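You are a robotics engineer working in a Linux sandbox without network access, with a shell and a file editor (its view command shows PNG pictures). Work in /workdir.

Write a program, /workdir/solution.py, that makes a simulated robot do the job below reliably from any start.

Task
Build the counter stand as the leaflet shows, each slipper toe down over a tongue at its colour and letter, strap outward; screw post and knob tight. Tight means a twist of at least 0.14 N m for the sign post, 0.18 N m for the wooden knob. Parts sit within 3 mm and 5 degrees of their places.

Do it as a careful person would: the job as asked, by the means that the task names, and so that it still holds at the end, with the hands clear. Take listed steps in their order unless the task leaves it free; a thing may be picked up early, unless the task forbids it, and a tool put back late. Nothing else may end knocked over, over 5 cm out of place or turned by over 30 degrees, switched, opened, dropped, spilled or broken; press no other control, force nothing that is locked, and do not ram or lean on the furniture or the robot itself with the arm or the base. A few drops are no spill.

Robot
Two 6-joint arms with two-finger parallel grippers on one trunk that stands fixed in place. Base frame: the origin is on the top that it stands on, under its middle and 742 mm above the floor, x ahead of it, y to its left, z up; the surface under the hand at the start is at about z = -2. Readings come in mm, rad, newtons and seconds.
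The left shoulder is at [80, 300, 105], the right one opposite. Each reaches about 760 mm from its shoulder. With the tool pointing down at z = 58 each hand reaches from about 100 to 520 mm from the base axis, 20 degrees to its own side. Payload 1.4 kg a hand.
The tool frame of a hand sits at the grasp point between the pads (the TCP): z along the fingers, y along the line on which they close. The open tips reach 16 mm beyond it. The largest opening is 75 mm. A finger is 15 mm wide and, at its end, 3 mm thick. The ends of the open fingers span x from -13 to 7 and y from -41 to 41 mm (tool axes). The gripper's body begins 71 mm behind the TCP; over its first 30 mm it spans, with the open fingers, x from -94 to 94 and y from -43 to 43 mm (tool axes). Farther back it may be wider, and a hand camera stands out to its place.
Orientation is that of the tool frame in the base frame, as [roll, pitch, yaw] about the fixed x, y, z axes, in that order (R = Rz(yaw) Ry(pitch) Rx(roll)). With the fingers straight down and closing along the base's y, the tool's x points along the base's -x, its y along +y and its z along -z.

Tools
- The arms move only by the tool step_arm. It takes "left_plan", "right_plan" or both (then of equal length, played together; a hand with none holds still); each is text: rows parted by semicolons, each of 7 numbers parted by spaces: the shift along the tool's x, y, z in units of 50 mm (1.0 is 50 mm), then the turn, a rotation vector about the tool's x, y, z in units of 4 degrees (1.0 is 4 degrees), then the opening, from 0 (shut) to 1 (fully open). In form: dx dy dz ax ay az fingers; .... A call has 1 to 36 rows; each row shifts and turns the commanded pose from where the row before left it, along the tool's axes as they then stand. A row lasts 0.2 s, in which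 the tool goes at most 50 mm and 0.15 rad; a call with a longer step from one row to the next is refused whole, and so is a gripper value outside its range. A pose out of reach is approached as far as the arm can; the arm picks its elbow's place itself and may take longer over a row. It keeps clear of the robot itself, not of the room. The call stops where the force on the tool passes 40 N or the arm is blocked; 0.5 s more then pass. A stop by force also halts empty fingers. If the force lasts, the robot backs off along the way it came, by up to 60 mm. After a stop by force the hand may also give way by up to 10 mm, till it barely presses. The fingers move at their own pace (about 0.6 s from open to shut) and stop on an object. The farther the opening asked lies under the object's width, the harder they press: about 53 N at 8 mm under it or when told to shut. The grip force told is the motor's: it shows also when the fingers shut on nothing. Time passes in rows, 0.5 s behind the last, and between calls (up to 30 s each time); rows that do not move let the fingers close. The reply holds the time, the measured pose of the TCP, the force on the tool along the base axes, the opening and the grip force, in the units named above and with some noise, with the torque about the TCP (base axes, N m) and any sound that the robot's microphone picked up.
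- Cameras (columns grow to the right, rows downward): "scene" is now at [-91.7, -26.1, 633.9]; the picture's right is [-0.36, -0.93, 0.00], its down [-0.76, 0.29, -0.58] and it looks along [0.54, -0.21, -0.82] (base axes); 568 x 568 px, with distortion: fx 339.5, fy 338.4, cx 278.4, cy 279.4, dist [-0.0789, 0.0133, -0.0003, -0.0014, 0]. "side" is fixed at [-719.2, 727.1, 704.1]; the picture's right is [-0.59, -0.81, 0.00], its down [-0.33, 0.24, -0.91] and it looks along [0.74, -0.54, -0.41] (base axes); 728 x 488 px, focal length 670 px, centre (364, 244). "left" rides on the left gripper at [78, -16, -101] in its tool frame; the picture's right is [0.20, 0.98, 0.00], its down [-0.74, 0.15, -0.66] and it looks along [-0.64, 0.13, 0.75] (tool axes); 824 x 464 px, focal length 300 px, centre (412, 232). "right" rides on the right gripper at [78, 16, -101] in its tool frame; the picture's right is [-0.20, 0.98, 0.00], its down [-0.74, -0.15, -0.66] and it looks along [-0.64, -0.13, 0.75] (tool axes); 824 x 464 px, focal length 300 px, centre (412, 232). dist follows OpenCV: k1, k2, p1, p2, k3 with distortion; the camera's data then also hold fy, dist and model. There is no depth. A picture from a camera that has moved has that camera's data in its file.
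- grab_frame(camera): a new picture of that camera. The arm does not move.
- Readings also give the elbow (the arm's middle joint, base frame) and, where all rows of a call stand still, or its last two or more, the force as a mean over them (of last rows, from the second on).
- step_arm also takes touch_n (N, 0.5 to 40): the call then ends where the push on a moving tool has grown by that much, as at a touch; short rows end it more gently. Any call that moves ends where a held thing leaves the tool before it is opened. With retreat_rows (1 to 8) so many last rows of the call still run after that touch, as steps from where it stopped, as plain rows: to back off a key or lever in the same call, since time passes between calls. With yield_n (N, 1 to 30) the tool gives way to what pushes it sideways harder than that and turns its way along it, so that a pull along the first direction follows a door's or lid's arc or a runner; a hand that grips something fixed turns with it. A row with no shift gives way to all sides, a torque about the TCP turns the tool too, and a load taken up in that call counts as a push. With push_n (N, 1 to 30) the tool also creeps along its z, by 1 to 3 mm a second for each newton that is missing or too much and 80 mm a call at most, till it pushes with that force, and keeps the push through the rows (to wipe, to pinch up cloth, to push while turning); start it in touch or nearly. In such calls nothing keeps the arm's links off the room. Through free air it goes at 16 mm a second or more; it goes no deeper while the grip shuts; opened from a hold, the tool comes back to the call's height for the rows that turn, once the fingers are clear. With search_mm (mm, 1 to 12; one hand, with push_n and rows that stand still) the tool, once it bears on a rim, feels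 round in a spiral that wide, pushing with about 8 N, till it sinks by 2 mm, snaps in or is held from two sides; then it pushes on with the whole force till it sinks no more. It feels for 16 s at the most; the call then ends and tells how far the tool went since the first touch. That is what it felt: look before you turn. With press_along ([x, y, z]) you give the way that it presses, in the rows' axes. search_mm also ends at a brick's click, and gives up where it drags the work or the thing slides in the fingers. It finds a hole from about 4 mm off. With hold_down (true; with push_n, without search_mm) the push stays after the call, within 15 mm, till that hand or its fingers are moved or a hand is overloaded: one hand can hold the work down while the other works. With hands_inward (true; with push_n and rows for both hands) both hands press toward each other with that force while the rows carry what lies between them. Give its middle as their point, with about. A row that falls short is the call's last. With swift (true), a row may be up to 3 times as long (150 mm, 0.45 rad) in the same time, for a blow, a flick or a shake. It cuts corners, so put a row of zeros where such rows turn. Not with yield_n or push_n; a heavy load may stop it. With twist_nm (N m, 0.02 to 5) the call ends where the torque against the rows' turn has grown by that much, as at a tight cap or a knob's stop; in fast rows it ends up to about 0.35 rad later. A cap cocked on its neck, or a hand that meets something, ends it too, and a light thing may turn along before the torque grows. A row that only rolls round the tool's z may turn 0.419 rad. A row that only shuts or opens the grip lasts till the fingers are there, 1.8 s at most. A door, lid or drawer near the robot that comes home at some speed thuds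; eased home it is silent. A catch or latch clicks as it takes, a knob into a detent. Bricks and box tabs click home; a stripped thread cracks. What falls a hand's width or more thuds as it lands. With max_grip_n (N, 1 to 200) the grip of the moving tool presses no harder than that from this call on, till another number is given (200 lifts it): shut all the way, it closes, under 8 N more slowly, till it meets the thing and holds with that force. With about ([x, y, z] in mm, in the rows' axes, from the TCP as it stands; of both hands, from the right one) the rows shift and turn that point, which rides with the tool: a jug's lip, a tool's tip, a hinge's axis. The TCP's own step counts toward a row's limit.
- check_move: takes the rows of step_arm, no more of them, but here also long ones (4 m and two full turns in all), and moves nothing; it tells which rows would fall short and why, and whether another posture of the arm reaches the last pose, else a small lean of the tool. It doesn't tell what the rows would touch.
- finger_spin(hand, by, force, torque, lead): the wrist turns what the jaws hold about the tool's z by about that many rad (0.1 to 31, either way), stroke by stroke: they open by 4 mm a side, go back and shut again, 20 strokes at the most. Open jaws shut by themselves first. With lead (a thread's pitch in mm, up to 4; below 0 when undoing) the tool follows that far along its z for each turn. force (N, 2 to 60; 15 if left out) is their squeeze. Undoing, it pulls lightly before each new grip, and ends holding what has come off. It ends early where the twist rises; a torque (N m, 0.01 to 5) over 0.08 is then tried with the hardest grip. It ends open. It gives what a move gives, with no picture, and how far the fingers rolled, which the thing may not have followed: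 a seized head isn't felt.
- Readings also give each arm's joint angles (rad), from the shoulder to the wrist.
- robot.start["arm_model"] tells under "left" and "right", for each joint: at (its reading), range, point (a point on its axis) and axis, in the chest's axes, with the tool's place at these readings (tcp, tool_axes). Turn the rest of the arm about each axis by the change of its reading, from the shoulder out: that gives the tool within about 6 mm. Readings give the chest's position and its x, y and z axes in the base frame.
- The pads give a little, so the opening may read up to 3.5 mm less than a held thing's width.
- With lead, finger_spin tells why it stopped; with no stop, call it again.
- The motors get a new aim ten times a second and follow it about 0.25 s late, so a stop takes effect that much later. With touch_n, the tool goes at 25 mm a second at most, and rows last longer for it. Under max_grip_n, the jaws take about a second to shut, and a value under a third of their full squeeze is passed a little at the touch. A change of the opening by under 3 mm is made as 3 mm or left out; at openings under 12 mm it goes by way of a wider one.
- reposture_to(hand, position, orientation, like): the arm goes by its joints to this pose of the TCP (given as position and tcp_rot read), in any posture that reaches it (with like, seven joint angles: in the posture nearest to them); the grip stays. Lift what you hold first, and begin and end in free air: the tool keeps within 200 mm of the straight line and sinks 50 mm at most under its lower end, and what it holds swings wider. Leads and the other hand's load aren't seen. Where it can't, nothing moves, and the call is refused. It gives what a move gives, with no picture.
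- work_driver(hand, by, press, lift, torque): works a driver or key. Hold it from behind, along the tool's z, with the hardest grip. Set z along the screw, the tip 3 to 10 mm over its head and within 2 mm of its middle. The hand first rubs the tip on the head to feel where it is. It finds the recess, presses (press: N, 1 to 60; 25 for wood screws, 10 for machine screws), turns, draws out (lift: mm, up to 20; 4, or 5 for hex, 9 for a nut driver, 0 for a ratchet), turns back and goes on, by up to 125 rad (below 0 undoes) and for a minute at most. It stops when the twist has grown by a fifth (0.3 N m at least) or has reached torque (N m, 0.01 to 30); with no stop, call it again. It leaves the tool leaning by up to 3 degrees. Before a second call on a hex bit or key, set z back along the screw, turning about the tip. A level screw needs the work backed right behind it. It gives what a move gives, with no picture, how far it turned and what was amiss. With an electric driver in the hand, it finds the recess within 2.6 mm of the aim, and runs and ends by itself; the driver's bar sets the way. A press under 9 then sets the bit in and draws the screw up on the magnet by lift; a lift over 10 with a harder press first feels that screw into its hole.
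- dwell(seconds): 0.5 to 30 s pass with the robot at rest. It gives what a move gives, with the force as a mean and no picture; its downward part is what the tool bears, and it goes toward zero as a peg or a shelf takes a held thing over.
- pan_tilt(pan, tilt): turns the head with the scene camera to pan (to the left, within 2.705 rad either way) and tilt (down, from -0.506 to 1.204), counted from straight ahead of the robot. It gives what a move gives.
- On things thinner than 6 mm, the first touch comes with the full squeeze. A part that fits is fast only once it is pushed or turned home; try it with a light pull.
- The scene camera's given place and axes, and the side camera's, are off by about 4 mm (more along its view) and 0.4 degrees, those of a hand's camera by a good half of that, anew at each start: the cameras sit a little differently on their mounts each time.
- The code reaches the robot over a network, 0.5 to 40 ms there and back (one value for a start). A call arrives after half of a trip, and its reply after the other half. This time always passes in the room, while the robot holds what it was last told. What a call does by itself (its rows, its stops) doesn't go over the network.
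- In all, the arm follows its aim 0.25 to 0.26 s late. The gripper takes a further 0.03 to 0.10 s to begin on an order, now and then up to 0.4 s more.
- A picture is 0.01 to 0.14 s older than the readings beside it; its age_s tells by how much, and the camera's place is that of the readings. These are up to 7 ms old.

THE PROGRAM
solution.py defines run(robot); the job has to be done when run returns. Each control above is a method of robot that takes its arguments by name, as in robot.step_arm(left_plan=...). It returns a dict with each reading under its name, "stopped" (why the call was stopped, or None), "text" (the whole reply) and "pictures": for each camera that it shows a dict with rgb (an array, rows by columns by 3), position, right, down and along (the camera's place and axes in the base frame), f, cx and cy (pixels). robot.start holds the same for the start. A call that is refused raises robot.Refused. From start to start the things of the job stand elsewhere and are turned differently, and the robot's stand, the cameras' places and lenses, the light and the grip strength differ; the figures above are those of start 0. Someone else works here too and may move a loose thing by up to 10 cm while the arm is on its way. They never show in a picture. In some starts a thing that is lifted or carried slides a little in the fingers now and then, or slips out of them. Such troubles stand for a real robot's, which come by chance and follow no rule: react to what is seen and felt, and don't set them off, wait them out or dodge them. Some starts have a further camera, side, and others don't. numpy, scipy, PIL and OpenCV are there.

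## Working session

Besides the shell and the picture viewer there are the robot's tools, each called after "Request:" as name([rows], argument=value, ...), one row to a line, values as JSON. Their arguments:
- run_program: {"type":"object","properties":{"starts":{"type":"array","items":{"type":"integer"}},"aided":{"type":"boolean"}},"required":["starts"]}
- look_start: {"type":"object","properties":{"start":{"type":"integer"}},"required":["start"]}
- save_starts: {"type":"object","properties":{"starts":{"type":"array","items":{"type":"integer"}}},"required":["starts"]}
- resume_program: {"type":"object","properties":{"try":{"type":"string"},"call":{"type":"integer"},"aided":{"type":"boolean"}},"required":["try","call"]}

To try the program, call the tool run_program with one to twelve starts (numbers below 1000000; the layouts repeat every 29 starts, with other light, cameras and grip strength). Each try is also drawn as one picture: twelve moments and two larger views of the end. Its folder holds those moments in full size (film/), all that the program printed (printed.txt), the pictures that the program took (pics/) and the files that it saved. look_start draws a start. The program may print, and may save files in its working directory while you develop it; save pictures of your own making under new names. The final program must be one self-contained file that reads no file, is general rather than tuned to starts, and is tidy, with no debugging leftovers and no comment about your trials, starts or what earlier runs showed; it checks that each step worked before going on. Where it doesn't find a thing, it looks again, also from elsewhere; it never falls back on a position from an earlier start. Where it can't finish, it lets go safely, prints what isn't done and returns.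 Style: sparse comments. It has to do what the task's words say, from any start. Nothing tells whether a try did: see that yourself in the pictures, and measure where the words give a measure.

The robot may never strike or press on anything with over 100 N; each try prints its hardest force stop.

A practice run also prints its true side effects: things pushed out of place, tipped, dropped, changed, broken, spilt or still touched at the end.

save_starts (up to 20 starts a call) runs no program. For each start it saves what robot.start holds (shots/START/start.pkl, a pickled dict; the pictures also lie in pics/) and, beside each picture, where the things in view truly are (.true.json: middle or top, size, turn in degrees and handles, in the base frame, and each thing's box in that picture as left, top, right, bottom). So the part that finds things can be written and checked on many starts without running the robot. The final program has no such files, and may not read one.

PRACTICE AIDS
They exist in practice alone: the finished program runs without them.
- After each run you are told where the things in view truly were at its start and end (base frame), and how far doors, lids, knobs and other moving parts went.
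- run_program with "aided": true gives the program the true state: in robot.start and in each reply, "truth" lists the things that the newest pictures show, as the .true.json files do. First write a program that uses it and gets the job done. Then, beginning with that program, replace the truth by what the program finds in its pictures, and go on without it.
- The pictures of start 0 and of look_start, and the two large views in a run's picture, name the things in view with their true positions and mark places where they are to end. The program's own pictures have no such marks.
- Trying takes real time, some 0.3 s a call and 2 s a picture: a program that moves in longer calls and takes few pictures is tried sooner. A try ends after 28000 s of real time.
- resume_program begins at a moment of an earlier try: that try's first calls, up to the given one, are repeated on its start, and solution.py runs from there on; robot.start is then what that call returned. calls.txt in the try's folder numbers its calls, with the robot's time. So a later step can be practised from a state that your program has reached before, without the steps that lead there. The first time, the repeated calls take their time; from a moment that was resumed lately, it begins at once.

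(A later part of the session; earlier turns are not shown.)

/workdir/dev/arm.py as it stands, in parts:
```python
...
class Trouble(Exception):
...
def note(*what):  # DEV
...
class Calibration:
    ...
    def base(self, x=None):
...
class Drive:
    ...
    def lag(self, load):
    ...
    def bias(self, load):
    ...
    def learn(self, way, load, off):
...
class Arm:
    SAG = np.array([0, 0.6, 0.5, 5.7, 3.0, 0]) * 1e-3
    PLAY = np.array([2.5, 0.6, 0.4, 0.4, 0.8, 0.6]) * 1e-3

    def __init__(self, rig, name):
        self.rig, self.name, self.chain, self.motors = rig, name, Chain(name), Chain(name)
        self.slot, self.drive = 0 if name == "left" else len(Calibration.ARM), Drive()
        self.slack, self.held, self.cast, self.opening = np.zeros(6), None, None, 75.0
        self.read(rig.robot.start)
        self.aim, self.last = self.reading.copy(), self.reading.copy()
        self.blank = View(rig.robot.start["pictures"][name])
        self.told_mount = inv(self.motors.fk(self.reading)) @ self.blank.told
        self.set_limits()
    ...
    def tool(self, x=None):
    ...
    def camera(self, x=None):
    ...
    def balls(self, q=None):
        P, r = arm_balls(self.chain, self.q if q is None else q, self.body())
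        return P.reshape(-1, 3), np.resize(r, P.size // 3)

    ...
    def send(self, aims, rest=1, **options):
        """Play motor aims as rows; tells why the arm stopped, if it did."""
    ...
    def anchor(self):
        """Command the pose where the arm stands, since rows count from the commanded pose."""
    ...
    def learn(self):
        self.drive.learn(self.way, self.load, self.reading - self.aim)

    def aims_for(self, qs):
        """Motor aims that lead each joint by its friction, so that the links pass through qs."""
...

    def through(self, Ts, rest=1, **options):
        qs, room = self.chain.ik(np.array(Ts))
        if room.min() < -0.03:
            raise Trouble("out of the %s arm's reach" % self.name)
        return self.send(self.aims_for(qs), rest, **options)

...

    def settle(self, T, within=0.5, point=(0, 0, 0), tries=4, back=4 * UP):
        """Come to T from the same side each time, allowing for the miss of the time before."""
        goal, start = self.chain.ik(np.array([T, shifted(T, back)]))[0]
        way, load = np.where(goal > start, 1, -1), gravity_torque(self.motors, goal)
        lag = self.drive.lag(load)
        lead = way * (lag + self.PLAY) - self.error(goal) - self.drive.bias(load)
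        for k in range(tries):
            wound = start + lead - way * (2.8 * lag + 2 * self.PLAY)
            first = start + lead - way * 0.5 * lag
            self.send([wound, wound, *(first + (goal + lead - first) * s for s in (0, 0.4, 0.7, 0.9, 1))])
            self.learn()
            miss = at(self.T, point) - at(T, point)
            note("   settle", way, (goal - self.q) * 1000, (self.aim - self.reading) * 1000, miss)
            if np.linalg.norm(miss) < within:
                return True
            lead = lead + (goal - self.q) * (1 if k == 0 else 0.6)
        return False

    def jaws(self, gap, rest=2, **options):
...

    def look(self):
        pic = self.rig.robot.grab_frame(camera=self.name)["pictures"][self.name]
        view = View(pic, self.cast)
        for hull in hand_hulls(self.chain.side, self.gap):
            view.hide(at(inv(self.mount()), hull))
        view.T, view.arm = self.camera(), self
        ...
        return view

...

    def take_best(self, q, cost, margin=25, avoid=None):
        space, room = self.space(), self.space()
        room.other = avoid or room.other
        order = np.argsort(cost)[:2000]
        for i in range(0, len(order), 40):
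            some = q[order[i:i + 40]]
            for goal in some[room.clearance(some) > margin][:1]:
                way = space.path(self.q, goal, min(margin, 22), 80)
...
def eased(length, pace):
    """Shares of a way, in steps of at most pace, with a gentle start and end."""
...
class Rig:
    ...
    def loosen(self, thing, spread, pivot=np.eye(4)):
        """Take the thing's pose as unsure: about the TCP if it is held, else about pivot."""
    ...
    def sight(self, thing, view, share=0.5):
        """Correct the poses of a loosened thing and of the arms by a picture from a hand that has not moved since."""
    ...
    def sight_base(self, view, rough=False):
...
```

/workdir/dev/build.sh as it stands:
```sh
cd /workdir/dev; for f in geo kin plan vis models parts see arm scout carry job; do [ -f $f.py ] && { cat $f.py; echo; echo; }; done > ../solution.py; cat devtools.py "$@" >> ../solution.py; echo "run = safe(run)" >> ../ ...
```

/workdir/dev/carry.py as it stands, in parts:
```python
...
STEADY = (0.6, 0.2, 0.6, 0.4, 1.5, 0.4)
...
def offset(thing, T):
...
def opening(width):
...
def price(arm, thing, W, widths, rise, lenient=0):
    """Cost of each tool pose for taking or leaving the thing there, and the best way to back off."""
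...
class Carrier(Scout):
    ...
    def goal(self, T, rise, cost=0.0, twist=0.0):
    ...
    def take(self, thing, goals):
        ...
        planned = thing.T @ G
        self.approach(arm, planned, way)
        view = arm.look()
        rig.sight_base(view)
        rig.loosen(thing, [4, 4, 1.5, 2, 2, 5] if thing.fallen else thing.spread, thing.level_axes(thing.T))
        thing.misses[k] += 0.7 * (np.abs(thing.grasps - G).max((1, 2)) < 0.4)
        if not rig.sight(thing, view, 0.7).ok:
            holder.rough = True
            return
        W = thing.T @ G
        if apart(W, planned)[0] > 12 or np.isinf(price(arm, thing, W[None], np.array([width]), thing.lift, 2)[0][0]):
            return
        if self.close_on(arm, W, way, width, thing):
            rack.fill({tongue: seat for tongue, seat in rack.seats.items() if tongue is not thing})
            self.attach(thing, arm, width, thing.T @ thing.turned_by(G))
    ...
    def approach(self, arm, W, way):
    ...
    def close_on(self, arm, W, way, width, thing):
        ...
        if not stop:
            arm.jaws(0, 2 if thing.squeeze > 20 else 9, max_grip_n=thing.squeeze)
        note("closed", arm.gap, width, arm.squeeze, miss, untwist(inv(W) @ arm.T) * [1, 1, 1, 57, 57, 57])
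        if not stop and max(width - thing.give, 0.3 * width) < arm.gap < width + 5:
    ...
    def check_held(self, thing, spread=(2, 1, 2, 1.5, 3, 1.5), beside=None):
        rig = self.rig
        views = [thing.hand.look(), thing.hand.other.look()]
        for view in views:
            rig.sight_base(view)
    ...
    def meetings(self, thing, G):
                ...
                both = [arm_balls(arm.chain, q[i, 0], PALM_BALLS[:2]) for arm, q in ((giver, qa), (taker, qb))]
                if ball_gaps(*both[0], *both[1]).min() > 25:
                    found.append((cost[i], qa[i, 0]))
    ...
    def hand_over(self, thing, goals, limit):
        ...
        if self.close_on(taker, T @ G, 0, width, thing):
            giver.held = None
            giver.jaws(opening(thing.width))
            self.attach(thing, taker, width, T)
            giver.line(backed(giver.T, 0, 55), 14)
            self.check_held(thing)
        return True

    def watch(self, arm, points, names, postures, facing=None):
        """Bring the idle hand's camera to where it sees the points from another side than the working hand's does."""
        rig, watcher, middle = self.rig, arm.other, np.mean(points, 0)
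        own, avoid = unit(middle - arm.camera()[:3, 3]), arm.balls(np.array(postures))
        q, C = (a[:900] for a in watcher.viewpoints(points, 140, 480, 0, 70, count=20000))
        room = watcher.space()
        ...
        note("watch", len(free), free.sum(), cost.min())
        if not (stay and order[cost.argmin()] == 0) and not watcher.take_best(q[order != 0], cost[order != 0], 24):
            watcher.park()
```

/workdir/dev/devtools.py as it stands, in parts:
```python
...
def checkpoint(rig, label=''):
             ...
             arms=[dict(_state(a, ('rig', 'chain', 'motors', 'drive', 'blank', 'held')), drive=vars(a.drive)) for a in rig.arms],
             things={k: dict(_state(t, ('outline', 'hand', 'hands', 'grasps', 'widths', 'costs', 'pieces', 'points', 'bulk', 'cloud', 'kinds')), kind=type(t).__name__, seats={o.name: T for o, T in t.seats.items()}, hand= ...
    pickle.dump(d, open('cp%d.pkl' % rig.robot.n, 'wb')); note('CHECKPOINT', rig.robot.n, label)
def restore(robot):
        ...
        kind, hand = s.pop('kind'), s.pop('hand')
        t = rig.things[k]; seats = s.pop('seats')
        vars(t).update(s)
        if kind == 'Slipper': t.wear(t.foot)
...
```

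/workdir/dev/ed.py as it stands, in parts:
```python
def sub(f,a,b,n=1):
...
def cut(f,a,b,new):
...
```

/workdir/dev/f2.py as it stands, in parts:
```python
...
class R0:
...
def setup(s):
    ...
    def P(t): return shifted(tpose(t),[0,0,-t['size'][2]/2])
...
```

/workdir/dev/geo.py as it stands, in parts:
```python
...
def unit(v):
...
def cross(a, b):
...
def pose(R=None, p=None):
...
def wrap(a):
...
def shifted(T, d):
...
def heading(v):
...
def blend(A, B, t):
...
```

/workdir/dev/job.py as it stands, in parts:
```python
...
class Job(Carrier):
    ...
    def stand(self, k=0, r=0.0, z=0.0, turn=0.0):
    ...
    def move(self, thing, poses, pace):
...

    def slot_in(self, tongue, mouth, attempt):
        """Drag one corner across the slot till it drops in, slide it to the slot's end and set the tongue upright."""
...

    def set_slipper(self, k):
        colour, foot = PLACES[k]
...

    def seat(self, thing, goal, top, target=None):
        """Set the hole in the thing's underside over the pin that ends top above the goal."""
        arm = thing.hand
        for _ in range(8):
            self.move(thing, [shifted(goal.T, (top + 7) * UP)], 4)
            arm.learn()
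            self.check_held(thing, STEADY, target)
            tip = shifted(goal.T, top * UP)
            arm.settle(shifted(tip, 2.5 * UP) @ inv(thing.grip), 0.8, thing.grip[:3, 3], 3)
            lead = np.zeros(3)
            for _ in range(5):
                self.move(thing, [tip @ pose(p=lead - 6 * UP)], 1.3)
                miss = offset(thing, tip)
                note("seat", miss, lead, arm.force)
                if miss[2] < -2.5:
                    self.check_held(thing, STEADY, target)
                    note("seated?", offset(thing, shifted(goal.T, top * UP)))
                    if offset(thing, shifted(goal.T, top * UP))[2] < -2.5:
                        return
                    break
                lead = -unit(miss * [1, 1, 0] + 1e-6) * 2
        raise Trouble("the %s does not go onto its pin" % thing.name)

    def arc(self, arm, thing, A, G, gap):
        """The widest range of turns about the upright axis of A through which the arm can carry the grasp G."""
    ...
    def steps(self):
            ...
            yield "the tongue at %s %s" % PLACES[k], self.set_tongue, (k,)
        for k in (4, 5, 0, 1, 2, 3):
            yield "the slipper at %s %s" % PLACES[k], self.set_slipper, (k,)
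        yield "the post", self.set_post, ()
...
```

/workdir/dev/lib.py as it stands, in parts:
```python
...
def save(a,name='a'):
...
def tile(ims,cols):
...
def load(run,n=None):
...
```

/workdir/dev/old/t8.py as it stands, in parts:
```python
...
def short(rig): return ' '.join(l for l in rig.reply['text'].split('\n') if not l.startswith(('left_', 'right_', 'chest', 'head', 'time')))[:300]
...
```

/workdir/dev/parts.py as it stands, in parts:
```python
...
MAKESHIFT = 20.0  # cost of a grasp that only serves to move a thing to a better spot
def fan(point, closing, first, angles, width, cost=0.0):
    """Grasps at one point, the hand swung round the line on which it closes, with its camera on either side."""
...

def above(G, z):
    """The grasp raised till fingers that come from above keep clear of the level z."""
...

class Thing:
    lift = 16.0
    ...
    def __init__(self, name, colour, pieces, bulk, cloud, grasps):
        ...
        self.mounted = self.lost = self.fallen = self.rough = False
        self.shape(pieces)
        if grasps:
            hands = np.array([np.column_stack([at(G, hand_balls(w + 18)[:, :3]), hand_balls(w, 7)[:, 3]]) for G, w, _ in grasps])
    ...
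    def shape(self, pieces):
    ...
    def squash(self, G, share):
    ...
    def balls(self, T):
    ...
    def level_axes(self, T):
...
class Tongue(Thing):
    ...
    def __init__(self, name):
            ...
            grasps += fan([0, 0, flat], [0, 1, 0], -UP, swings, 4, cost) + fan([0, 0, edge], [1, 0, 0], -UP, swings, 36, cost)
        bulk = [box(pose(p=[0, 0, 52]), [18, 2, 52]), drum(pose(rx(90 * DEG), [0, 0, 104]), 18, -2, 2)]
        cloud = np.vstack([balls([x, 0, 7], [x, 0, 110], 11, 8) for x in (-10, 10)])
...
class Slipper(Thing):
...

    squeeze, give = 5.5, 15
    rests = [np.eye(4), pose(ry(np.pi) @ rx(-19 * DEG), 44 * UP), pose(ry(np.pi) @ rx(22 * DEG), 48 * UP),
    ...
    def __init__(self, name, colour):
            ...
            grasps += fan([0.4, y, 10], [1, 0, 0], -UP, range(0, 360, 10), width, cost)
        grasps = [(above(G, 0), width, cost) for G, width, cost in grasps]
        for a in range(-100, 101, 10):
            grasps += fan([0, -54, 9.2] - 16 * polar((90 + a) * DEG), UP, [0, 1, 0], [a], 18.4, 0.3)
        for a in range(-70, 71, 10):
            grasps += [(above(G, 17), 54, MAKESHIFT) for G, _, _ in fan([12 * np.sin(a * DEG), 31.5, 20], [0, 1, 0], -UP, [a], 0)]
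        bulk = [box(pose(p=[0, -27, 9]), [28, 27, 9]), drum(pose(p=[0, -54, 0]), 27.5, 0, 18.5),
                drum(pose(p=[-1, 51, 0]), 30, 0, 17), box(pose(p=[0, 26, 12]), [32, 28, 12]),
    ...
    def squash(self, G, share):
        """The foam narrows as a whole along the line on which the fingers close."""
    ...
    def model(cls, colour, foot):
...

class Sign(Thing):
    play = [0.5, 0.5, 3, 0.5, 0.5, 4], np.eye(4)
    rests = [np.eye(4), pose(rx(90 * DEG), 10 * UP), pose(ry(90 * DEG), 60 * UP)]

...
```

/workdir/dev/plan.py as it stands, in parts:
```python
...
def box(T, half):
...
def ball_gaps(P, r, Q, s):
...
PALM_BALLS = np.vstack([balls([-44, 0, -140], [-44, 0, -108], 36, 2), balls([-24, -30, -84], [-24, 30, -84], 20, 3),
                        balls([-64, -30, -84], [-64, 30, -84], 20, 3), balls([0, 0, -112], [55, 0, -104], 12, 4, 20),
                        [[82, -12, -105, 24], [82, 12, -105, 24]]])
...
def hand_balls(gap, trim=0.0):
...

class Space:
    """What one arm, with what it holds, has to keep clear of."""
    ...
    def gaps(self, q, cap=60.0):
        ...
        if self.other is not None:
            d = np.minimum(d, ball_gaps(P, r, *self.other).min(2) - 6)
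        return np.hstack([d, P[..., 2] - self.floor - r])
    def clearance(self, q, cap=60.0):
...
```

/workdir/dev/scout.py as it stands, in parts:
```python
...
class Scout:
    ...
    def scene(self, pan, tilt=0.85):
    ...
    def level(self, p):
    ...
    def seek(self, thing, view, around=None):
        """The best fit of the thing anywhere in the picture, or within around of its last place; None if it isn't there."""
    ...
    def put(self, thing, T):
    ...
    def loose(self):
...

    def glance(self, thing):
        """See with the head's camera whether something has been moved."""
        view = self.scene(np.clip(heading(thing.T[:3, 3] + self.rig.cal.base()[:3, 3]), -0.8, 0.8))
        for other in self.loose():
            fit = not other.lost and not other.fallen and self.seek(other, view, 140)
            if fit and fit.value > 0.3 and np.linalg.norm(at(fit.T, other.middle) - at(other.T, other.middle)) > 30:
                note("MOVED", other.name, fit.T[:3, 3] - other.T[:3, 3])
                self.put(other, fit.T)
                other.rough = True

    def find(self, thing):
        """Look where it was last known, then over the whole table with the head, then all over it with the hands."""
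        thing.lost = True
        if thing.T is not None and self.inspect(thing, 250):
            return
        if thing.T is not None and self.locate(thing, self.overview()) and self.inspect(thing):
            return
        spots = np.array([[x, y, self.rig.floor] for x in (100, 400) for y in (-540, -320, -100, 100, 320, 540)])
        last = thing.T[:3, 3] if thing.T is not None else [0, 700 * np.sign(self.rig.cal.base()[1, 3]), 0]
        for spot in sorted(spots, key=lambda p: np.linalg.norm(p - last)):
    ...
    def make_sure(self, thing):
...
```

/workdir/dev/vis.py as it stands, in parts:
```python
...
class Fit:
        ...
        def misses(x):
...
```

```bash
cd /workdir/dev; cat kin.py lib.py ed.py mkcp.py lg.sh fall.sh f2.py
```

```text
# Kinematics. Joints are counted alike for both arms: yaw, shoulder, elbow, wrist pitch, wrist yaw, roll.

TOOL0 = np.array([[0, 0, 1], [0, 1, 0], [-1, 0, 0.0]])
LINKS = np.array([[20, 0, 105], [0, 0, 264], [245, 0, 60], [74, 0, 0], [0, 0, 0], [166.3, 0, -44]], float)
AXIS = (2, 1, 1, 1, 2, 0)
ZERO = np.array([0, 0, np.pi / 2, 0, 0, 0])


def spin(k, a):
    R = np.zeros(a.shape + (3, 3))
    i, j = (k + 1) % 3, (k + 2) % 3
    R[..., k, k] = 1
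    R[..., i, i] = R[..., j, j] = np.cos(a)
    R[..., j, i] = np.sin(a)
    R[..., i, j] = -R[..., j, i]
    return R


class Chain:
    def __init__(self, name):
        self.side = 1 if name == "right" else -1
        self.foot = np.array([60.0, -300.0 * self.side, 0.0])
        self.stance = pose(p=self.foot)
        self.lo = np.array([-2.58, -1.535, 0.3, -1.535, -1.535, -2.059])
        self.hi = np.array([2.58, 2.059, 3.0, 1.535, 1.535, 2.059])

    def frames(self, q):
        """Axes of each link and place of its far end; q may be a stack of postures."""
        q = np.asarray(q, float) - ZERO
        R, p, Rs, ps = self.stance[:3, :3], self.stance[:3, 3], [], []
        for j in range(6):
            R = R @ spin(AXIS[j], q[..., j])
            p = p + R @ LINKS[j]
            Rs.append(R)
            ps.append(p)
        return Rs, ps

    def fk(self, q):
        Rs, ps = self.frames(q)
        T = np.zeros(ps[5].shape[:-1] + (4, 4))
        T[..., :3, :3], T[..., :3, 3], T[..., 3, 3] = Rs[5] @ TOOL0, ps[5], 1
        return T

    def jac(self, q):
        Rs, ps = self.frames(q)
        roots = [self.foot] + ps[:5]
        return np.array([np.r_[cross(Rs[j][:, AXIS[j]], ps[5] - roots[j]), Rs[j][:, AXIS[j]]] for j in range(6)]).T

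    def ik(self, T):
        """Joint angles, and the room left to the nearest joint limit (below 0: out of reach)."""
        T = inv(self.stance) @ T
        R = T[..., :3, :3] @ TOOL0.T
        w = T[..., :3, 3] - R @ LINKS[5]
        yaw, r = np.arctan2(w[..., 1], w[..., 0]), np.hypot(w[..., 0], w[..., 1])
        R = spin(2, -yaw) @ R
        swing = np.arcsin(np.clip(R[..., 1, 0], -1, 1))
        pitch = np.arctan2(-R[..., 2, 0], R[..., 0, 0])
        roll = np.arctan2(-R[..., 1, 2], R[..., 1, 1])
        x, z = r - 20 - 74 * np.cos(pitch), w[..., 2] - 105 + 74 * np.sin(pitch)
        d, a, b = np.hypot(x, z), 264.0, np.hypot(245, 60)
        c = (d * d - a * a - b * b) / (2 * a * b)
        bend = np.arccos(np.clip(c, -1, 1))
        q2 = np.arctan2(x, z) - np.arctan2(b * np.sin(bend), a + b * np.cos(bend))
        q3 = bend + np.arctan2(60, 245)
        q = np.stack([yaw, q2, q3, wrap(pitch + np.pi / 2 - q2 - q3), swing, roll], -1)
        room = np.minimum(self.room(q), (r - 60) / 200)
        return q, np.where(np.abs(c) > 1, np.minimum(room, 1 - np.abs(c)), room)

    def room(self, q):
        return np.minimum(q - self.lo, self.hi - q).min(-1)
import os,sys,pickle,glob,time
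for _f in 'geo kin plan vis models parts see arm scout carry job'.split():
    _p=f'/workdir/dev/{_f}.py'
    if os.path.exists(_p): exec(compile(open(_p).read(),_p,'exec'))
from PIL import Image
np.set_printoptions(precision=2,suppress=True,linewidth=170)
def save(a,name='a'):
    Image.fromarray(np.clip(a,0,255).astype(np.uint8)).save(f'/workdir/v/{name}.jpg',quality=92)
def tile(ims,cols):
    h=max(i.shape[0] for i in ims);w=max(i.shape[1] for i in ims)
    M=np.zeros(((len(ims)+cols-1)//cols*h,cols*w,3),np.uint8)
    for k,i in enumerate(ims):
        if i.ndim==2: i=np.dstack([i]*3)
        M[k//cols*h:k//cols*h+i.shape[0],k%cols*w:k%cols*w+i.shape[1]]=np.clip(i,0,255)
    return M
def tget(tr,n): return [t for t in tr if n in t['name']]
def tpose(t): return pose(rz(t['yaw']*DEG),t['centre'])
def draw(v,fit=None,k=0,C=None,outline=None,T=None,S=1,img=None,col=(0,255,0)):
    im=cv2.resize(np.clip(v.rgb*np.where(v.hidden,.8,1)[...,None],0,255).astype(np.uint8),None,fx=S,fy=S,interpolation=cv2.INTER_CUBIC) if img is None else img
    C=v.T if C is None else C
    if T is None and fit is not None: T=fit.T
    def dots(uv,c):
        for u in np.clip((uv+.5)*S-.5,-99,9999): cv2.circle(im,tuple(u.round().astype(int)),1 if S>1 else 0,c,-1)
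    if outline:
        M=inv(C)@T
        for g in outline(inv(M)[:3,3]): dots(v.pixels(at(M,g[1])),col)
    if fit is not None: dots(fit.hits,(255,0,0))
    return im
def rdir(run): return sorted(glob.glob(f'/workdir/runs/{run}*'),key=len)[0]
def load(run,n=None):
    f=run if n is None else rdir(run)+f'/views/{n:04d}.pkl'
    d=pickle.load(open(f,'rb')); d['pic']['rgb']=cv2.imdecode(d['pic']['rgb'],1)
    v=View(d['pic'],d['cast']); v.T=d['T']; v.d=d; v.n=int(f[-8:-4])
    if d['cam']!='scene':
        a=d['arms'][d['cam']]
        for h in hand_hulls(1 if d['cam']=='right' else -1,a['gap']): v.hide(at(inv(a['mount']),h))
    return v
def tagged(run,tag):
    return [f for f in sorted(glob.glob(rdir(run)+'/views/*.pkl')) if tag in pickle.load(open(f,'rb'))['tag']]
def sends(run):
    f=open(rdir(run)+'/sends.pkl','rb'); S=[]
    while True:
        try: S.append(pickle.load(f))
        except EOFError: return S
def plot(series,w=400,h=260,title=''):
    im=np.full((h,w,3),255,np.uint8); X=np.concatenate([s[0] for s in series]);Y=np.concatenate([s[1] for s in series])
    x0,x1,y0,y1=X.min(),X.max()+1e-9,Y.min(),Y.max()+1e-9
    f=lambda x,y:(int(30+(x-x0)/(x1-x0)*(w-40)),int(h-18-(y-y0)/(y1-y0)*(h-36)))
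    if y0<0<y1: cv2.line(im,f(x0,0),f(x1,0),(180,180,180))
    for k,s in enumerate(series):
        for x,y in zip(*s[:2]): cv2.circle(im,f(x,y),2,[(255,0,0),(0,0,255),(0,160,0),(200,120,0),(160,0,160),(0,160,160)][k%6],-1)
    for t,p in ((title,(w//3,12)),('%.3g'%y1,(0,20)),('%.3g'%y0,(0,h-20)),('%.3g'%x0,(25,h-3)),('%.3g'%x1,(w-45,h-3))): cv2.putText(im,t,p,0,.38,(0,0,0))
    return im

_TH={}
def mk(k,s):
    if k not in _TH: _TH[k]=Rack([]) if k=='rack' else Tongue(k) if 'tongue' in k else Slipper(k,k.split()[0]) if ' ' in k else globals()[k.capitalize()]()
    t=_TH[k]
    if s.get('foot'): t.shape(t.model(t.colour,s['foot']))
    return t
def placed(v,k):
    s=v.d['things'][k]; return v.d['arms'][s['hand']]['T']@s['grip'] if s['hand'] else s['T']
def show(run,ns,names=(),cols=2,name='a',scale=1):
    ims=[]
    for n in ns:
        v=load(run,n); im=draw(v,outline=base_outline([]),T=v.d['base'])
        for k in names: im=draw(v,outline=mk(k,v.d['things'][k]).outline,T=placed(v,k),img=im)
        cv2.putText(im,'%d %s'%(n,v.d['cam']),(5,18),0,.6,(255,255,0),2); ims.append(cv2.resize(im,None,fx=scale,fy=scale,interpolation=cv2.INTER_AREA))
    save(tile(ims,cols),name)
def sub(f,a,b,n=1):
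    f='/workdir/dev/'+f; s=open(f).read(); assert s.count(a)>=1,(f,a); open(f,'w').write(s.replace(a,b,n))
def cut(f,a,b,new):
    f='/workdir/dev/'+f; s=open(f).read(); i=s.index(a); j=s.index(b,i) if b else len(s); open(f,'w').write(s[:i]+new+s[j:])
# python3 mkcp.py RUN N  -> cp.py
import sys,pickle,glob,zlib,base64,cv2
r=min(glob.glob(f'/workdir/runs/{sys.argv[1]}*'),key=len); n=int(sys.argv[2])
d=pickle.load(open(f'{r}/cp{n}.pkl','rb')); d['n']=n; d['pics']={}
for f in sorted(glob.glob(r+'/views/*.pkl')):
    v=pickle.load(open(f,'rb'))
    if v['cam'] not in d['pics']: d['pics'][v['cam']]=dict(v['pic'],rgb=cv2.imdecode(v['pic']['rgb'],1).shape)
    if {'left','right'}<=set(d['pics']): break
open('/workdir/dev/cp.py','w').write('_CP = %r\n'%base64.b64encode(zlib.compress(pickle.dumps(d))))
# sh lg.sh RUN [t0 t1]
for r in /workdir/runs/$1; do echo $r; awk -v a=${2:-0} -v b=${3:-99999} '$1+0>=a && $1+0<=b' $r/log.txt | grep -v " pic \| base \| sight \| settle \|restored\|reply: stopped\| watch \| seek \| lean \| foot \| mount \| leaflet \| bring " | cut -c1-150 | grep -v "^   *File\|^      "; done
export OMP_NUM_THREADS=1 OPENBLAS_NUM_THREADS=1; (timeout 550 python3 f2.py 0 1 2 3 4 5 6 7 8 9 10 11 41 13 14 > /tmp/fa.txt 2>&1 &  timeout 550 python3 f2.py 15 16 17 18 19 20 21 22 23 24 25 26 27 28 > /tmp/fb.txt 2>&1; wait); cat /tmp/fa.txt /tmp/fb.txt | sed 's/\] 6 [^|]*|/]/'
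from lib import *
from lay import truth
import sys
class R0:
    Refused=Exception
def setup(s):
    r=R0(); r.start=pickle.load(open(f'/workdir/shots/{s}/start.pkl','rb')); rig=Rig(r); tr=truth(s); th=rig.things
    b=tget(tr,'base')[0]; rig.cal.set_base(shifted(tpose(b),[0,0,8]),[1]*4)
    def P(t): return shifted(tpose(t),[0,0,-t['size'][2]/2])
    job=Job(rig)
    for k,(c,f) in enumerate(PLACES):
        o=th['%s slipper %d'%(c,k%2+1)]; o.wear(f); job.slippers[k]=o
        for t in tget(tr,c+(' left' if f=='L' else ' right')): o.T=P(t)
    for n,key in (('post','post'),('sign','stand sign'),('knob','knob')):
        for t in tget(tr,key): job.put(th[n],P(t))
    ts=tget(tr,'tongue'); job.put(th['rack'],pose(rz(ts[0]['yaw']*DEG),np.mean([t['centre'] for t in ts],0)-66*UP))
    v=View(r.start['pictures']['scene']); val,T=seek_leaflet(v,rig.floor,rig.rng)
    if val>.18: th['leaflet'].T=T
    for a in rig.arms: a.reading=a.parked(); a.chain.lo=a.chain.lo+.03; a.chain.hi=a.chain.hi-.03
    return rig,job,len(ts),val
def route(job,o,goals):
    if o.T is None: o.T=goals[0].T; return '?'
    rig=job.rig; total,ways=job.pick_costs(o,goals); k,g=np.unravel_index(total.argmin(),total.shape)
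    def end(s,goal=goals[0]):
        if o.hand: o.hand.held=None
        o.hand=None; o.T=goal.T; return s
    if np.isinf(total[k,g]):
        pk=min(price(a,o,o.T@o.grasps,o.widths,o.lift)[0].min() for a in rig.arms); pl=np.min(job.values(o,goals,0))
        return end('NO(%.1f,%.1f)'%(pk,pl))
    if total[k,g]>MAKESHIFT: return end('SHIFT%d'%total[k,g]+('' if np.min(job.values(o,goals,0))<20 else 'NOPLACE'))
    arm=rig.arms[k]; s=''
    for _ in range(4):
        o.hand,arm.held,o.grip,o.width=arm,o,inv(o.grasps[g]),o.widths[g]; s+=arm.name[0]+('' if o.costs[g]<.35 and o.width!=18.4 else '[%d]'%o.width); arm.gap=o.width
        cost,_=job.place_costs(arm,o,inv(o.grip)[None],np.array([o.width]),goals); limit=cost.min()
        if limit>=6:
            total=job.sharing(o,inv(o.grip),o.width)+job.values(o,goals,1)[rig.arms.index(arm.other)]; best=(limit+1,None,None)
            for h in np.argsort(total)[:40]:
                if total[h]+1.5<best[0]: best=min([best]+[(total[h]+c,h,q) for c,q in job.meetings(o,o.grasps[h])],key=lambda b:b[0])
            if best[1] is not None: arm.held=None; arm=arm.other; g=best[1]; continue
        goal=goals[int(cost.argmin())]
        return end(s+('%.0f'%limit if np.isfinite(limit) else 'STUCK')+('^%d'%(114-goal.rise) if isinstance(o,Slipper) and goal.rise<114 else '')+('t' if isinstance(o,Sign) and goal.cost else ''),goals[0] if not isinstance(o,Tongue) else goal)
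    return end(s+'LOOP')
if __name__=='__main__':
  for s in map(int,sys.argv[1:]):
    rig,job,nt,val=setup(s); th=rig.things; out=[]; rack=th['rack']; t0=time.time()
    for k in sorted(range(6),key=lambda k:-job.stand(k,82)[0,3]):
        goals=[job.goal(job.stand(k,SLOT_R,-17,turn),38) for turn in (90,-90)]
        o=min(rack.seats,key=lambda t:job.pick_costs(t,goals)[0].min()); out.append(route(job,o,goals)); rack.fill({t:T for t,T in rack.seats.items() if t is not o}); o.T=shifted(o.T,-5*UP)
    out.append('|'); upright=pose(axes([1,0,0],-UP))
    for k in (4,5,0,1,2,3):
        out.append(route(job,job.slippers[k],[job.goal(job.stand(k,62,82+e)@upright,114-e,c) for e,c in ((0,0),(15,1.5),(30,3),(45,4.5))]))
    out.append('|')
    def screw(o,home,height):
        A=job.stand(z=home+2); w=o.widths[0]
        return '%d'%(max(np.subtract(*job.arc(a,o,A,G,w+18)) for a in rig.arms for G,_,_ in fan([0,0,height],[0,1,0],-UP,o.swings,w))/DEG)
    out.append(route(job,th['post'],[job.goal(job.stand(z=6,turn=a),26,twist=70*DEG) for a in range(0,360,15)])+'/'+screw(th['post'],0,174))
    out.append(route(job,th['sign'],[job.goal(job.stand(z=192,turn=a),76,0 if a%180==0 else 1.5) for a in range(0,360,30)]))
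    out.append(route(job,th['knob'],[job.goal(job.stand(z=245,turn=a),26,twist=70*DEG) for a in range(0,360,15)])+'/'+screw(th['knob'],240,22))
    print(s,rig.cal.base()[:2,3].round(),nt,'%.2f'%val,' '.join(out),'%ds'%(time.time()-t0),flush=True)
```

```bash
cd /workdir/dev; tail -42 ../solution.py; sh lg.sh '023*' | tail -50
```

```text
import numpy as np
from PIL import Image
def run(robot):
    ims=[]
    def j(h,o,n=1,**k):
        r=robot.step_arm(**{h+'_plan':';'.join(['0 0 0 0 0 0 %f'%(o/75)]*n)},**k)
        print(h,o,k,'t',r['time_s'],'L',r['left_finger_gap'],r['left_finger_force'],'R',r['right_finger_gap'],r['right_finger_force'],(r['stopped'] or '')[:50])
    def pic():
        ims.append(np.hstack([robot.grab_frame(camera=c)['pictures'][c]['rgb'] for c in ('left','right')]))
    for k in range(3): j('right',0,max_grip_n=5.5)
    pic()
    j('right',0,3,max_grip_n=9); j('right',0,3,max_grip_n=14); pic()
    j('left',0,3,max_grip_n=3); j('left',0,3,max_grip_n=1)
    j('left',19); j('left',23); j('left',34); pic()
    for f in (25,60,14,9,6,4): j('right',0,3,max_grip_n=f)
    Image.fromarray(np.vstack(ims)).save('x.jpg')
/workdir/runs/023_start6awk: fatal: cannot open file `/workdir/runs/023_start6/log.txt' for reading: No such file or directory
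```

```bash
cd /workdir/dev; cat ../runs/023*/printed.txt | head -24; cat > e.py <<'EOF'
from ed import *
# arm: force-style moves, desync, wary balls
sub('arm.py','''    PLAY = np.array([2.5, 0.6, 0.4, 0.4, 0.8, 0.6]) * 1e-3
''','''    PLAY = np.array([2.5, 0.6, 0.4, 0.4, 0.8, 0.6]) * 1e-3
    STIFFNESS = np.array([80, 80, 80, 10, 10, 10]) * 1e3
''')
sub('arm.py','''        return P.reshape(-1, 3), np.resize(r, P.size // 3)''','''        return P.reshape(-1, 3), np.resize(wary(r), P.size // 3)''')
sub('arm.py','''        self.drive.learn(self.way, self.load, self.reading - self.aim)
''','''        """After a free move; a great miss means that the robot cut the rows short."""
        off = self.reading - self.aim
        if (np.abs(off - self.drive.bias(self.load)) > 2 * self.drive.lag(self.load) + 0.012).any():
            note("DESYNC", self.name, off * 1000)
            self.anchor()
        else:
            self.drive.learn(self.way, self.load, off)
''')
cut('arm.py','    def through(self','    def settle(','''    def through(self, Ts, forces=(), point=(0, 0, 0), **options):
        """Pass through the poses, bearing with the forces at a point of the tool."""
        qs, room = self.chain.ik(np.array(Ts))
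        if room.min() < -0.03:
            raise Trouble("out of the %s arm's reach" % self.name)
        aims = self.aims_for(qs)
        for aim, q, T, force in zip(aims, qs, Ts, forces):
            aim += self.motors.jac(q).T @ np.r_[force, cross(T[:3, :3] @ point, force)] / self.STIFFNESS
        return self.send(aims, **options)

    def line(self, T, pace=15.0):
        return self.trace([T], pace)

    def trace(self, Ts, pace, forces=None, point=(0, 0, 0)):
        Ts, forces = [self.T, *Ts], np.vstack([0 * UP, np.zeros((len(Ts), 3)) if forces is None else forces])
        ramps = np.linalg.norm(np.diff(forces, axis=0) * [4, 4, 1], axis=1)
        marks = np.cumsum([0] + [max(far, turn * 200, ramp, 1e-3) for (far, turn), ramp in zip(map(apart, Ts, Ts[1:]), ramps)])
        where = np.interp(eased(marks[-1], pace) * marks[-1], marks, np.arange(len(Ts))) - 1e-9
        forces = np.array([np.interp(where, np.arange(len(Ts)), f) for f in forces.T]).T
        return self.through([blend(Ts[int(s)], Ts[int(s) + 1], s % 1) for s in where], forces, point)

''')
sub('plan.py','''class Space:''','''def wary(r):
    """The radii of an arm's balls toward the other arm, from whose wrist the robot keeps well away."""
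    return r + 20 * (np.arange(len(r)) == 14)


class Space:''')
sub('plan.py','ball_gaps(P, r, *self.other)','ball_gaps(P, wary(r), *self.other)')
sub('carry.py','''                if ball_gaps(*both[0], *both[1]).min() > 25:''','''                if ball_gaps(both[0][0], wary(both[0][1]), both[1][0], wary(both[1][1])).min() > 25:''')
sub('carry.py','''        own, avoid = unit(middle - arm.camera()[:3, 3]), arm.balls(np.array(postures))
''','''        own, (P, r) = unit(middle - arm.camera()[:3, 3]), arm.balls(np.array(postures))
        avoid = P, r + 25
''')
sub('carry.py','''watcher.take_best(q[order != 0], cost[order != 0], 24)''','''watcher.take_best(q[order != 0], cost[order != 0], 24)''')
sub('arm.py','''    def take_best(self, q, cost, margin=25, avoid=None):
        space, room = self.space(), self.space()
        room.other = avoid or room.other
        order = np.argsort(cost)[:2000]''','''    def take_best(self, q, cost, margin):
        space, order = self.space(), np.argsort(cost)[:2000]''')
sub('arm.py','some[room.clearance(some) > margin]','some[space.clearance(some) > margin]')
# grip and handover
sub('arm.py','''    def look(self):''','''    def grip(self, force, rows=3):
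        """Soft things give as the fingers meet them, which may end the call early."""
        return self.jaws(0, rows, max_grip_n=force) and self.jaws(0, rows, max_grip_n=force)

    def look(self):''')
sub('carry.py','''            arm.jaws(0, 2 if thing.squeeze > 20 else 9, max_grip_n=thing.squeeze)
''','''            arm.grip(thing.squeeze, 2 if thing.squeeze > 20 else 9)
''')
sub('carry.py','''            giver.held = None
            giver.jaws(opening(thing.width))
''','''            giver.held = None
            if thing.squeeze < 20:
                for arm, force in ((taker, 14), (giver, 3), (giver, 1)):
                    arm.grip(force)
                giver.jaws(thing.width + 2)
            giver.jaws(opening(thing.width))
            if thing.squeeze < 20:
                taker.grip(thing.squeeze)
''')
sub('carry.py','''        views = [thing.hand.look(), thing.hand.other.look()]
''','''        thing.squash(inv(thing.grip), min(thing.hand.gap / thing.width, 1))
        views = [thing.hand.look(), thing.hand.other.look()]
''')
# take
cut('carry.py','        self.approach(arm, planned, way)\n','        W = thing.T @ G\n','''        self.approach(arm, planned, way)
        if self.glance(holder):
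            return
        view = arm.look()
        rig.sight_base(view)
        rig.loosen(thing, [4, 4, 1.5, 2, 2, 5] if thing.fallen else thing.spread, thing.level_axes(thing.T))
        thing.misses[k] += 0.7 * (np.abs(thing.grasps - G).max((1, 2)) < 0.4)
        fit = rig.sight(thing, view, 0.7)
        if not fit.ok and fit.shown > 30:
            holder.rough = True
            return
''')
sub('carry.py','''        if self.close_on(arm, W, way, width, thing):
            rack''','''        flat = np.ptp(at(thing.T, thing.points)[:, 2]) < 6
        if self.close_on(arm, shifted(W, -3 * flat * UP), way, width, thing):
            rack''')
cut('scout.py','    def glance(','    def find(','''    def glance(self, thing):
        """See with the head's camera whether something has been moved, and if so look at it closely."""
        view = self.scene(np.clip(heading(thing.T[:3, 3] + self.rig.cal.base()[:3, 3]), -0.8, 0.8))
        moved = []
        for other in self.loose():
            fit = not other.lost and not other.fallen and self.seek(other, view, 140)
            if fit and fit.value > 0.3:
                middle = at(fit.T, other.middle)
                if min(np.linalg.norm(middle - p) for p in [at(other.T, other.middle), *other.glimpses]) > 30:
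                    note("MOVED", other.name, fit.T[:3, 3] - other.T[:3, 3])
                    other.glimpses.append(middle)
                    self.put(other, fit.T)
                    other.rough = True
                    moved.append(other)
        for other in moved:
            self.make_sure(other)
        return bool(moved)

''')
sub('parts.py','''        self.shape(pieces)
        if grasps:''','''        self.glimpses = []
        self.shape(pieces)
        if grasps:''')
cut('parts.py','def above(','class Thing','''def above(G, width, level=0.0, up=UP):
    """The grasp drawn back till fingers that come from above keep clear of the level."""
    fingers = hand_balls(min(width + 10, 75))[len(PALM_BALLS):]
    low, back = (at(G, fingers[:, :3]) @ up - fingers[:, 3]).min(), up - (G[:3, 1] @ up) * G[:3, 1]
    return shifted(G, np.clip((level + 2 - low) / np.linalg.norm(back), 0, 16) * unit(back)) if G[:3, 2] @ up < -0.2 else G


''')
sub('parts.py','''        bulk = [box(pose(p=[0, 0, 52]), [18, 2, 52])''','''        for z, up in ((z, np.array([0, s, 0.0])) for z in (28, 90) for s in (1, -1)):
            grasps += [(above(G, 36, -2, up), 36, 4) for G, _, _ in fan([0, 0, z] + 6 * up, [1, 0, 0], -up, range(-70, 71, 10), 36)]
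        bulk = [box(pose(p=[0, 0, 52]), [18, 2, 52])''')
sub('parts.py','''        grasps = [(above(G, 0), width, cost) for G, width, cost in grasps]
''','''        section = np.vstack([P[np.abs(P[:, 1] - 8) < 10] for _, P in self.model(colour, "R")]) - [0, 8, 19]
        for a in range(15, 180, 15):
            closing = ry(a * DEG)[:, 0]
            reach = section @ closing
            middle = [0, 8, 19] + closing * (reach.min() + reach.max()) / 2
            grasps += fan(middle, closing, [0, 1, 0], [s * k for s in (1, -1) for k in range(30, 151, 15)], round(np.ptp(reach)), MAKESHIFT + 3 * abs(closing[2]))
        grasps = [(above(G, width), width, cost) for G, width, cost in grasps]
''')
cut('parts.py','        for a in range(-70, 71, 10):\n            grasps += [(above(G, 17)','        bulk = [box(pose(p=[0, -27','')
sub('parts.py','squeeze, give = 5.5, 15','squeeze, give = 6.5, 22')
sub('parts.py','''class Sign(Thing):
''','''class Sign(Thing):
    give = 45
''')
# job: feel
cut('job.py','    def slot_in(','    def set_slipper','''    def feel(self, thing, way, sides, attempt):
        """Lead the thing by way(side, size), a list of poses with the force to bear at each, as far as there is room."""
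        arm = thing.hand
        space = arm.space(hand_balls(arm.gap))

        def fits(stages):
            q, room = arm.chain.ik(np.array([T for T, _ in stages]) @ inv(thing.grip))
            return room.min() > 0 and space.clearance(q, 10).min() > 4

        for size in (1, 0.6, 0.25, 0):
            options = [way(side, size) for side in sides if not size or fits(way(side, size))]
            if options:
                poses, forces = zip(*options[attempt % len(options)])
                note("feel", size, len(options))
                return arm.trace([T @ inv(thing.grip) for T in poses], 2.2, forces, thing.grip[:3, 3])

    def slot_in(self, tongue, mouth, attempt):
        """Drag one corner across the slot till it drops in, slide it to the slot's end and set the tongue upright."""
        def way(side, size):
            u, v = side
            corner = pose(p=[18 * u, 2 * v, 0])
            return [(mouth @ pose(p=[x * u, y * v, z]) @ corner @ pose(ry(tilt * u * size * DEG) @ rx(-lean * v * size * DEG)) @ inv(corner),
                     mouth[:3, :3] @ np.multiply(force, [u * size, v * size, -1]))
                    for x, y, z, tilt, lean, *force in ((-5, -3, 5, 8, 10, 0, 0, 0), (-5, -3, 0, 8, 10, 0, 0, 0), (-5, -3, -1, 8, 10, 0, 0, 1),
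                                                        (-4, 0, -2, 8, 8, 0, 2, 1), (0, 0, -4, 8, 0, 2, 0.5, 1), (0, 0, -5, 0, 0, 1.5, 0, 1.5),
                                                        (0, 0, -11, 0, 0, 0, 0, 1.5))]

        self.feel(tongue, way, ((1, 1), (-1, -1), (1, -1), (-1, 1)), attempt)

''')
cut('job.py','    def seat(','    def arc(','''    def seat(self, thing, goal, top, target=None):
        """Tip the hole in the thing's underside onto the pin that ends top above the goal, then set the thing upright."""
        def way(side, size):
            tip, D = shifted(goal.T, top * UP), rz(side * DEG)
            return [(tip @ pose(D @ ry(tilt * size * DEG) @ D.T, D @ [x * size, 0, z]), tip[:3, :3] @ D @ [-pull * size, 0, -push])
                    for x, z, tilt, pull, push in ((2, 5, 8, 0, 0), (2, 0, 8, 0, 0), (2, -1, 8, 0, 1), (0, -1, 8, 1.3, 1), (0, -2, 0, 0.6, 1.5), (0, -6, 0, 0, 1.5))]

        for attempt in range(10):
            self.move(thing, [shifted(goal.T, (top + 8) * UP)], 4)
            thing.hand.learn()
            self.check_held(thing, STEADY, target)
            self.feel(thing, way, (0, 180, 90, 270), attempt)
            note("seat", attempt, offset(thing, goal.T) - top * UP, thing.hand.force)
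            if offset(thing, goal.T)[2] < top - 2:
                self.check_held(thing, STEADY, target)
                note("seated?", offset(thing, goal.T) - top * UP)
                if offset(thing, goal.T)[2] < top - 2.5:
                    return
        raise Trouble("the %s does not go onto its pin" % thing.name)

''')
sub('job.py','''        for k in (4, 5, 0, 1, 2, 3):
            yield''','''        for k in sorted(range(6), key=lambda k: ((k // 2 + 1) % 3, -self.stand(k, SLOT_R)[0, 3])):
            yield''')
sub('f2.py','for k in (4,5,0,1,2,3):','for k in sorted(range(6), key=lambda k: ((k // 2 + 1) % 3, -job.stand(k, SLOT_R)[0, 3])):')
sub('devtools.py',"'bulk', 'cloud', 'kinds'))","'bulk', 'cloud', 'kinds', 'misses'))")
sub('devtools.py',"seats = s.pop('seats')\n","seats = s.pop('seats'); s.pop('misses', 0)\n")
EOF
python3 e.py; sh fall.sh
```

```text
right 0 {'max_grip_n': 5.5} t 967.3 L 13.8 8.0 R 59.7 8.2 
right 0 {'max_grip_n': 5.5} t 968.0 L 14.0 8.7 R 59.7 8.2 
right 0 {'max_grip_n': 5.5} t 968.7 L 14.0 8.7 R 59.7 7.8 
right 0 {'max_grip_n': 9} t 969.9 L 14.0 8.6 R 59.4 6.3 
right 0 {'max_grip_n': 14} t 971.2 L 15.4 6.3 R 54.8 5.0 
left 0 {'max_grip_n': 3} t 972.3 L 16.5 6.5 R 49.4 10.6 
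left 0 {'max_grip_n': 1} t 973.5 L 17.3 6.4 R 47.5 8.3 
left 19 {} t 975.0 L 18.9 2.5 R 47.5 9.3 
left 23 {} t 976.3 L 23.0 0.0 R 47.5 9.1 
left 34 {} t 977.2 L 34.0 0.1 R 47.5 8.7 
right 0 {'max_grip_n': 25} t 978.4 L 34.0 0.1 R 42.4 22.0 
right 0 {'max_grip_n': 60} t 979.5 L 34.0 0.0 R 38.9 49.6 
right 0 {'max_grip_n': 14} t 980.6 L 34.0 0.0 R 43.2 16.9 
right 0 {'max_grip_n': 9} t 981.7 L 34.0 0.0 R 45.1 12.6 
right 0 {'max_grip_n': 6} t 982.8 L 34.0 0.1 R 47.0 10.3 
right 0 {'max_grip_n': 4} t 983.9 L 34.0 0.0 R 48.1 5.3 
0 [ 394. -194.] lr[64]l[18]0 r3 SHIFT30 lr[18]1 rl[18]0 l1 | r1/126 r5t r4/113 11s
1 [402. 194.] lr[18]0 r1 lr5^30 SHIFT29 lr[18]0 l1 | l1/131 l1 l5/119 9s
2 [ 406. -135.] l[64]r1 rl[18]1 rl[64]r[18]0 lr[18]1 rl[18]0 l1 | r1/132 rl0 r5/119 12s
3 [ 366. -195.] lr1 rl[64]r[18]1 l[64]1 SHIFT30 lr[18]0 r1 | r1/125 r2t r5/113 9s
4 [ 360. -126.] rl[64]r[18]0 lr1 rl[64]r5^30 lr[18]1 rl[18]0 l1 | r1/132 r3t r5/114 11s
5 [519. 129.] lr[18]0 rl[18]0 lr6^45 rl[18]0 l1 lr[64]l1 | l1/125 rl0 SHIFT20/119 11s
6 [376. 105.] lr[18]0 lr[18]1 rl[64]r[18]0 l[64]r1 rl[18]0 lr[64]l[18]1 | r1/132 rl[50]1 l5/120 14s
7 [ 538. -187.] lr[18]1 r1 rl[64]r[18]1 lr[18]1 rl[18]1 l1 | r1/132 rl1 SHIFT20/119 9s
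8 [355. 122.] l[64]r1 r[64]l1 rl[64]r[18]0 lr[18]1 rl[18]1 l[64]2 | r1/132 l3t l3/114 11s
9 [400. 150.] l[64]r[18]0 r1 lr[18]4^30 rl[18]1 l1 l4^15 | l1/132 l1 l5/119 8s
10 [ 551. -207.] lr[18]0 r2 l[64]r4^30 r[64]l[18]0 r[64]l1 l[64]r1 | r1/125 rl[50]1 SHIFT20/114 8s
11 [ 362. -169.] l[64]r1 rl[18]1 NO(inf,0.8) lr[18]2 rl[64]rl[18]0 l1 | r1/126 r2t r5/114 11s
41 [422. 163.] lr[18]0 l[64]r1 rl[64]r[18]2 lr[18]4^30 rl[18]1 lr[64]l[18]1 | l1/131 l2t l3/120 12s
13 [370. 180.] l[64]r[18]0 lr[18]1 rl[64]r[18]1 l[64]r1 rl[18]1 lr[64]l[18]1 | l1/126 NO(inf,0.6) l5/114 12s
14 [ 369. -143.] lr[18]0 r1 r[64]l4^30 SHIFT25 r[64]l1 l1 | r1/132 rl1 r3/120 10s
15 [522. 144.] rl[18]0 l1 NO(inf,0.7) l1 SHIFT20NOPLACE lr[18]4^30 | l1/126 l1 SHIFT20/119 12s
16 [ 390. -157.] r[64]2 l[64]r1 rl[64]r[18]1 lr[18]1 rl[18]0 l1 | r1/132 r3t r3/119 9s
17 [360. 161.] lr[18]1 r[64]l1 rl[64]r[18]0 l[64]r1 rl[18]1 lr[64]l[18]1 | r2/126 l2t l5/114 11s
18 [375. 205.] lr[18]0 l[64]2 r[64]l4^30 lr[64]l[18]1 rl[18]1 lr[64]l[18]1 | l1/126 l3t l5/113 11s
19 [408. 137.] l[64]r1 r[64]l1 SHIFT29 lr[64]l[18]1 lr[64]l[18]0 l[64]4^15 | l1/132 l2t SHIFT20/120 11s
20 [ 279. -208.] lr[18]1 rl[18]0 rl[18]1 SHIFT25 r[64]l1 l2 | r2/114 SHIFT23 r6/102 10s
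21 [418. 173.] lr[18]0 r1 lr[18]4^30 rl[18]0 l1 lr[18]2^15 | l1/131 lr1 l5/119 10s
22 [303. 133.] lr[18]1 r[64]l1 r[64]l4^15 lr[18]2^15 rl[18]1 l[64]4^15 | r1/126 lr[50]2t l5/120 10s
23 [368. 265.] rl0 lr[64]l2 lr[64]l[18]1 rl[64]r[18]0 l[64]r[18]1 l2 | l1/126 l3t l5/107 11s
24 [393. 236.] l[64]r[18]0 lr[18]1 r[64]l4^30 lr[18]4^30 rl[18]1 lr[64]l[18]1 | l1/126 l3t l5/113 11s
25 [374. 160.] l[64]r1 lr[18]2^15 rl[64]r[18]0 lr[18]3^15 rl[18]1 lr[64]l[18]4^30 | l1/131 l3t l5/114 12s
26 [ 344. -181.] r[64]l0 l[64]r1 SHIFT30 r[64]2 rl[18]1 l1 | r1/131 r3t r5/108 8s
27 [287. 230.] lr[18]1 r1 lr[18]4^30 rl[18]1 lr[18]1 lr[18]2^15 | r2/113 l1 l6/90 8s
28 [366. 133.] lr1 rl2 lr[64]l[18]1 rl[64]r[18]0 lr[18]1 r1 | l1/132 lr0 l3/114 12s
```

```bash
cd /workdir/dev; cat > f3.py <<'EOF'
from f2 import *
for s in (0,1,3,11,14,15,19,20,26):
    rig,job,nt,val=setup(s); o=job.slippers[1]; out=[]
    for a in rig.arms:
        d=o.T[:3,3]-a.chain.foot; c,w=price(a,o,o.T@o.grasps,o.widths,o.lift); g=(c+o.costs).argmin()
        if np.hypot(*d[:2])<750: print(s,a.name,o.T[:2,3].round(),'r %.0f'%np.hypot(*d[:2]),'toe dir %.0f'%(wrap(heading(o.T[:3,1])-heading(d))/DEG),np.isfinite(c).sum(),'%.1f'%c[g],o.grasps[g][:3,1],o.grasps[g][:3,2],o.grasps[g][:3,3],o.widths[g], 'leaf', at(inv(rig.things['leaflet'].T),o.T[:3,3])[:2].round())
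EOF
python3 f3.py
```

```text
0 right [ 573. -595.] r 592 toe dir -67 4 0.8 [-0.97 -0.    0.26] [-0.18  0.71 -0.68] [ 4.21  8.   27.52] 65.0 leaf [  30. -809.]
1 left [590. -61.] r 641 toe dir 138 1 0.8 [ 0.97 -0.    0.26] [ 0.18 -0.71 -0.68] [-3.96  8.   27.39] 64.0 leaf [  76. -676.]
1 right [590. -61.] r 581 toe dir 80 1 1.9 [-0.97  0.   -0.26] [ 0.18  0.71 -0.68] [-3.96  8.   27.39] 64.0 leaf [  76. -676.]
3 right [ 581. -572.] r 588 toe dir -66 3 1.0 [-0.97 -0.    0.26] [-0.18  0.71 -0.68] [ 4.21  8.   27.52] 65.0 leaf [  77. -785.]
11 right [ 677. -422.] r 629 toe dir -78 0 inf [1. 0. 0.] [ 0.  0. -1.] [  0.4 -58.   18.5] 54.0 leaf [ 152. -666.]
14 right [ 462. -634.] r 523 toe dir -93 13 0.7 [-0.97  0.    0.26] [-0.26  0.   -0.97] [ 4.38  8.   28.19] 65.0 leaf [ -34. -858.]Traceback (most recent call last):
  File "/workdir/dev/f3.py", line 6, in <module>
    if np.hypot(*d[:2])<750: print(s,a.name,o.T[:2,3].round(),'r %.0f'%np.hypot(*d[:2]),'toe dir %.0f'%(wrap(heading(o.T[:3,1])-heading(d))/DEG),np.isfinite(c).sum(),'%.1f'%c[g],o.grasps[g][:3,1],o.grasps[g][:3,2],o.grasps[g][:3,3],o.widths[g], 'leaf', at(inv(rig.things['leaflet'].T),o.T[:3,3])[:2].round())
                                                                                                                                                                                                                                                                ~~~^^^^^^^^^^^^^^^^^^^^^^^^^
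  File "/workdir/dev/geo.py", line 52, in inv
    return pose(T[:3, :3].T, -T[:3, :3].T @ T[:3, 3])
                ~^^^^^^^^
TypeError: 'NoneType' object is not subscriptable
```

```bash
cd /workdir/dev; cat mont.py; python3 - <<'EOF'
from lib import *
ims=[pickle.load(open(f'/workdir/shots/{s}/start.pkl','rb'))['pictures']['scene']['rgb'][60:400] for s in (3,11,15,1)]
save(tile(ims,2))
EOF
```

```text
import sys
from PIL import Image, ImageDraw
# usage: mont.py out cols scale files...   (hand cams are shown rotated 180)
out,cols,sc=sys.argv[1],int(sys.argv[2]),float(sys.argv[3])
ims=[]
for f in sys.argv[4:]:
    im=Image.open(f).convert('RGB')
    if f.endswith(('_left.png','_right.png')): im=im.rotate(180)
    im=im.resize((int(im.width*sc),int(im.height*sc)),Image.LANCZOS)
    ImageDraw.Draw(im).text((3,3),f[-28:],fill=(255,255,0))
    ims.append(im)
w=max(i.width for i in ims);h=max(i.height for i in ims)
M=Image.new('RGB',(cols*w,(len(ims)+cols-1)//cols*h))
for k,i in enumerate(ims): M.paste(i,(k%cols*w,k//cols*h))
M.save(out,quality=90)
```

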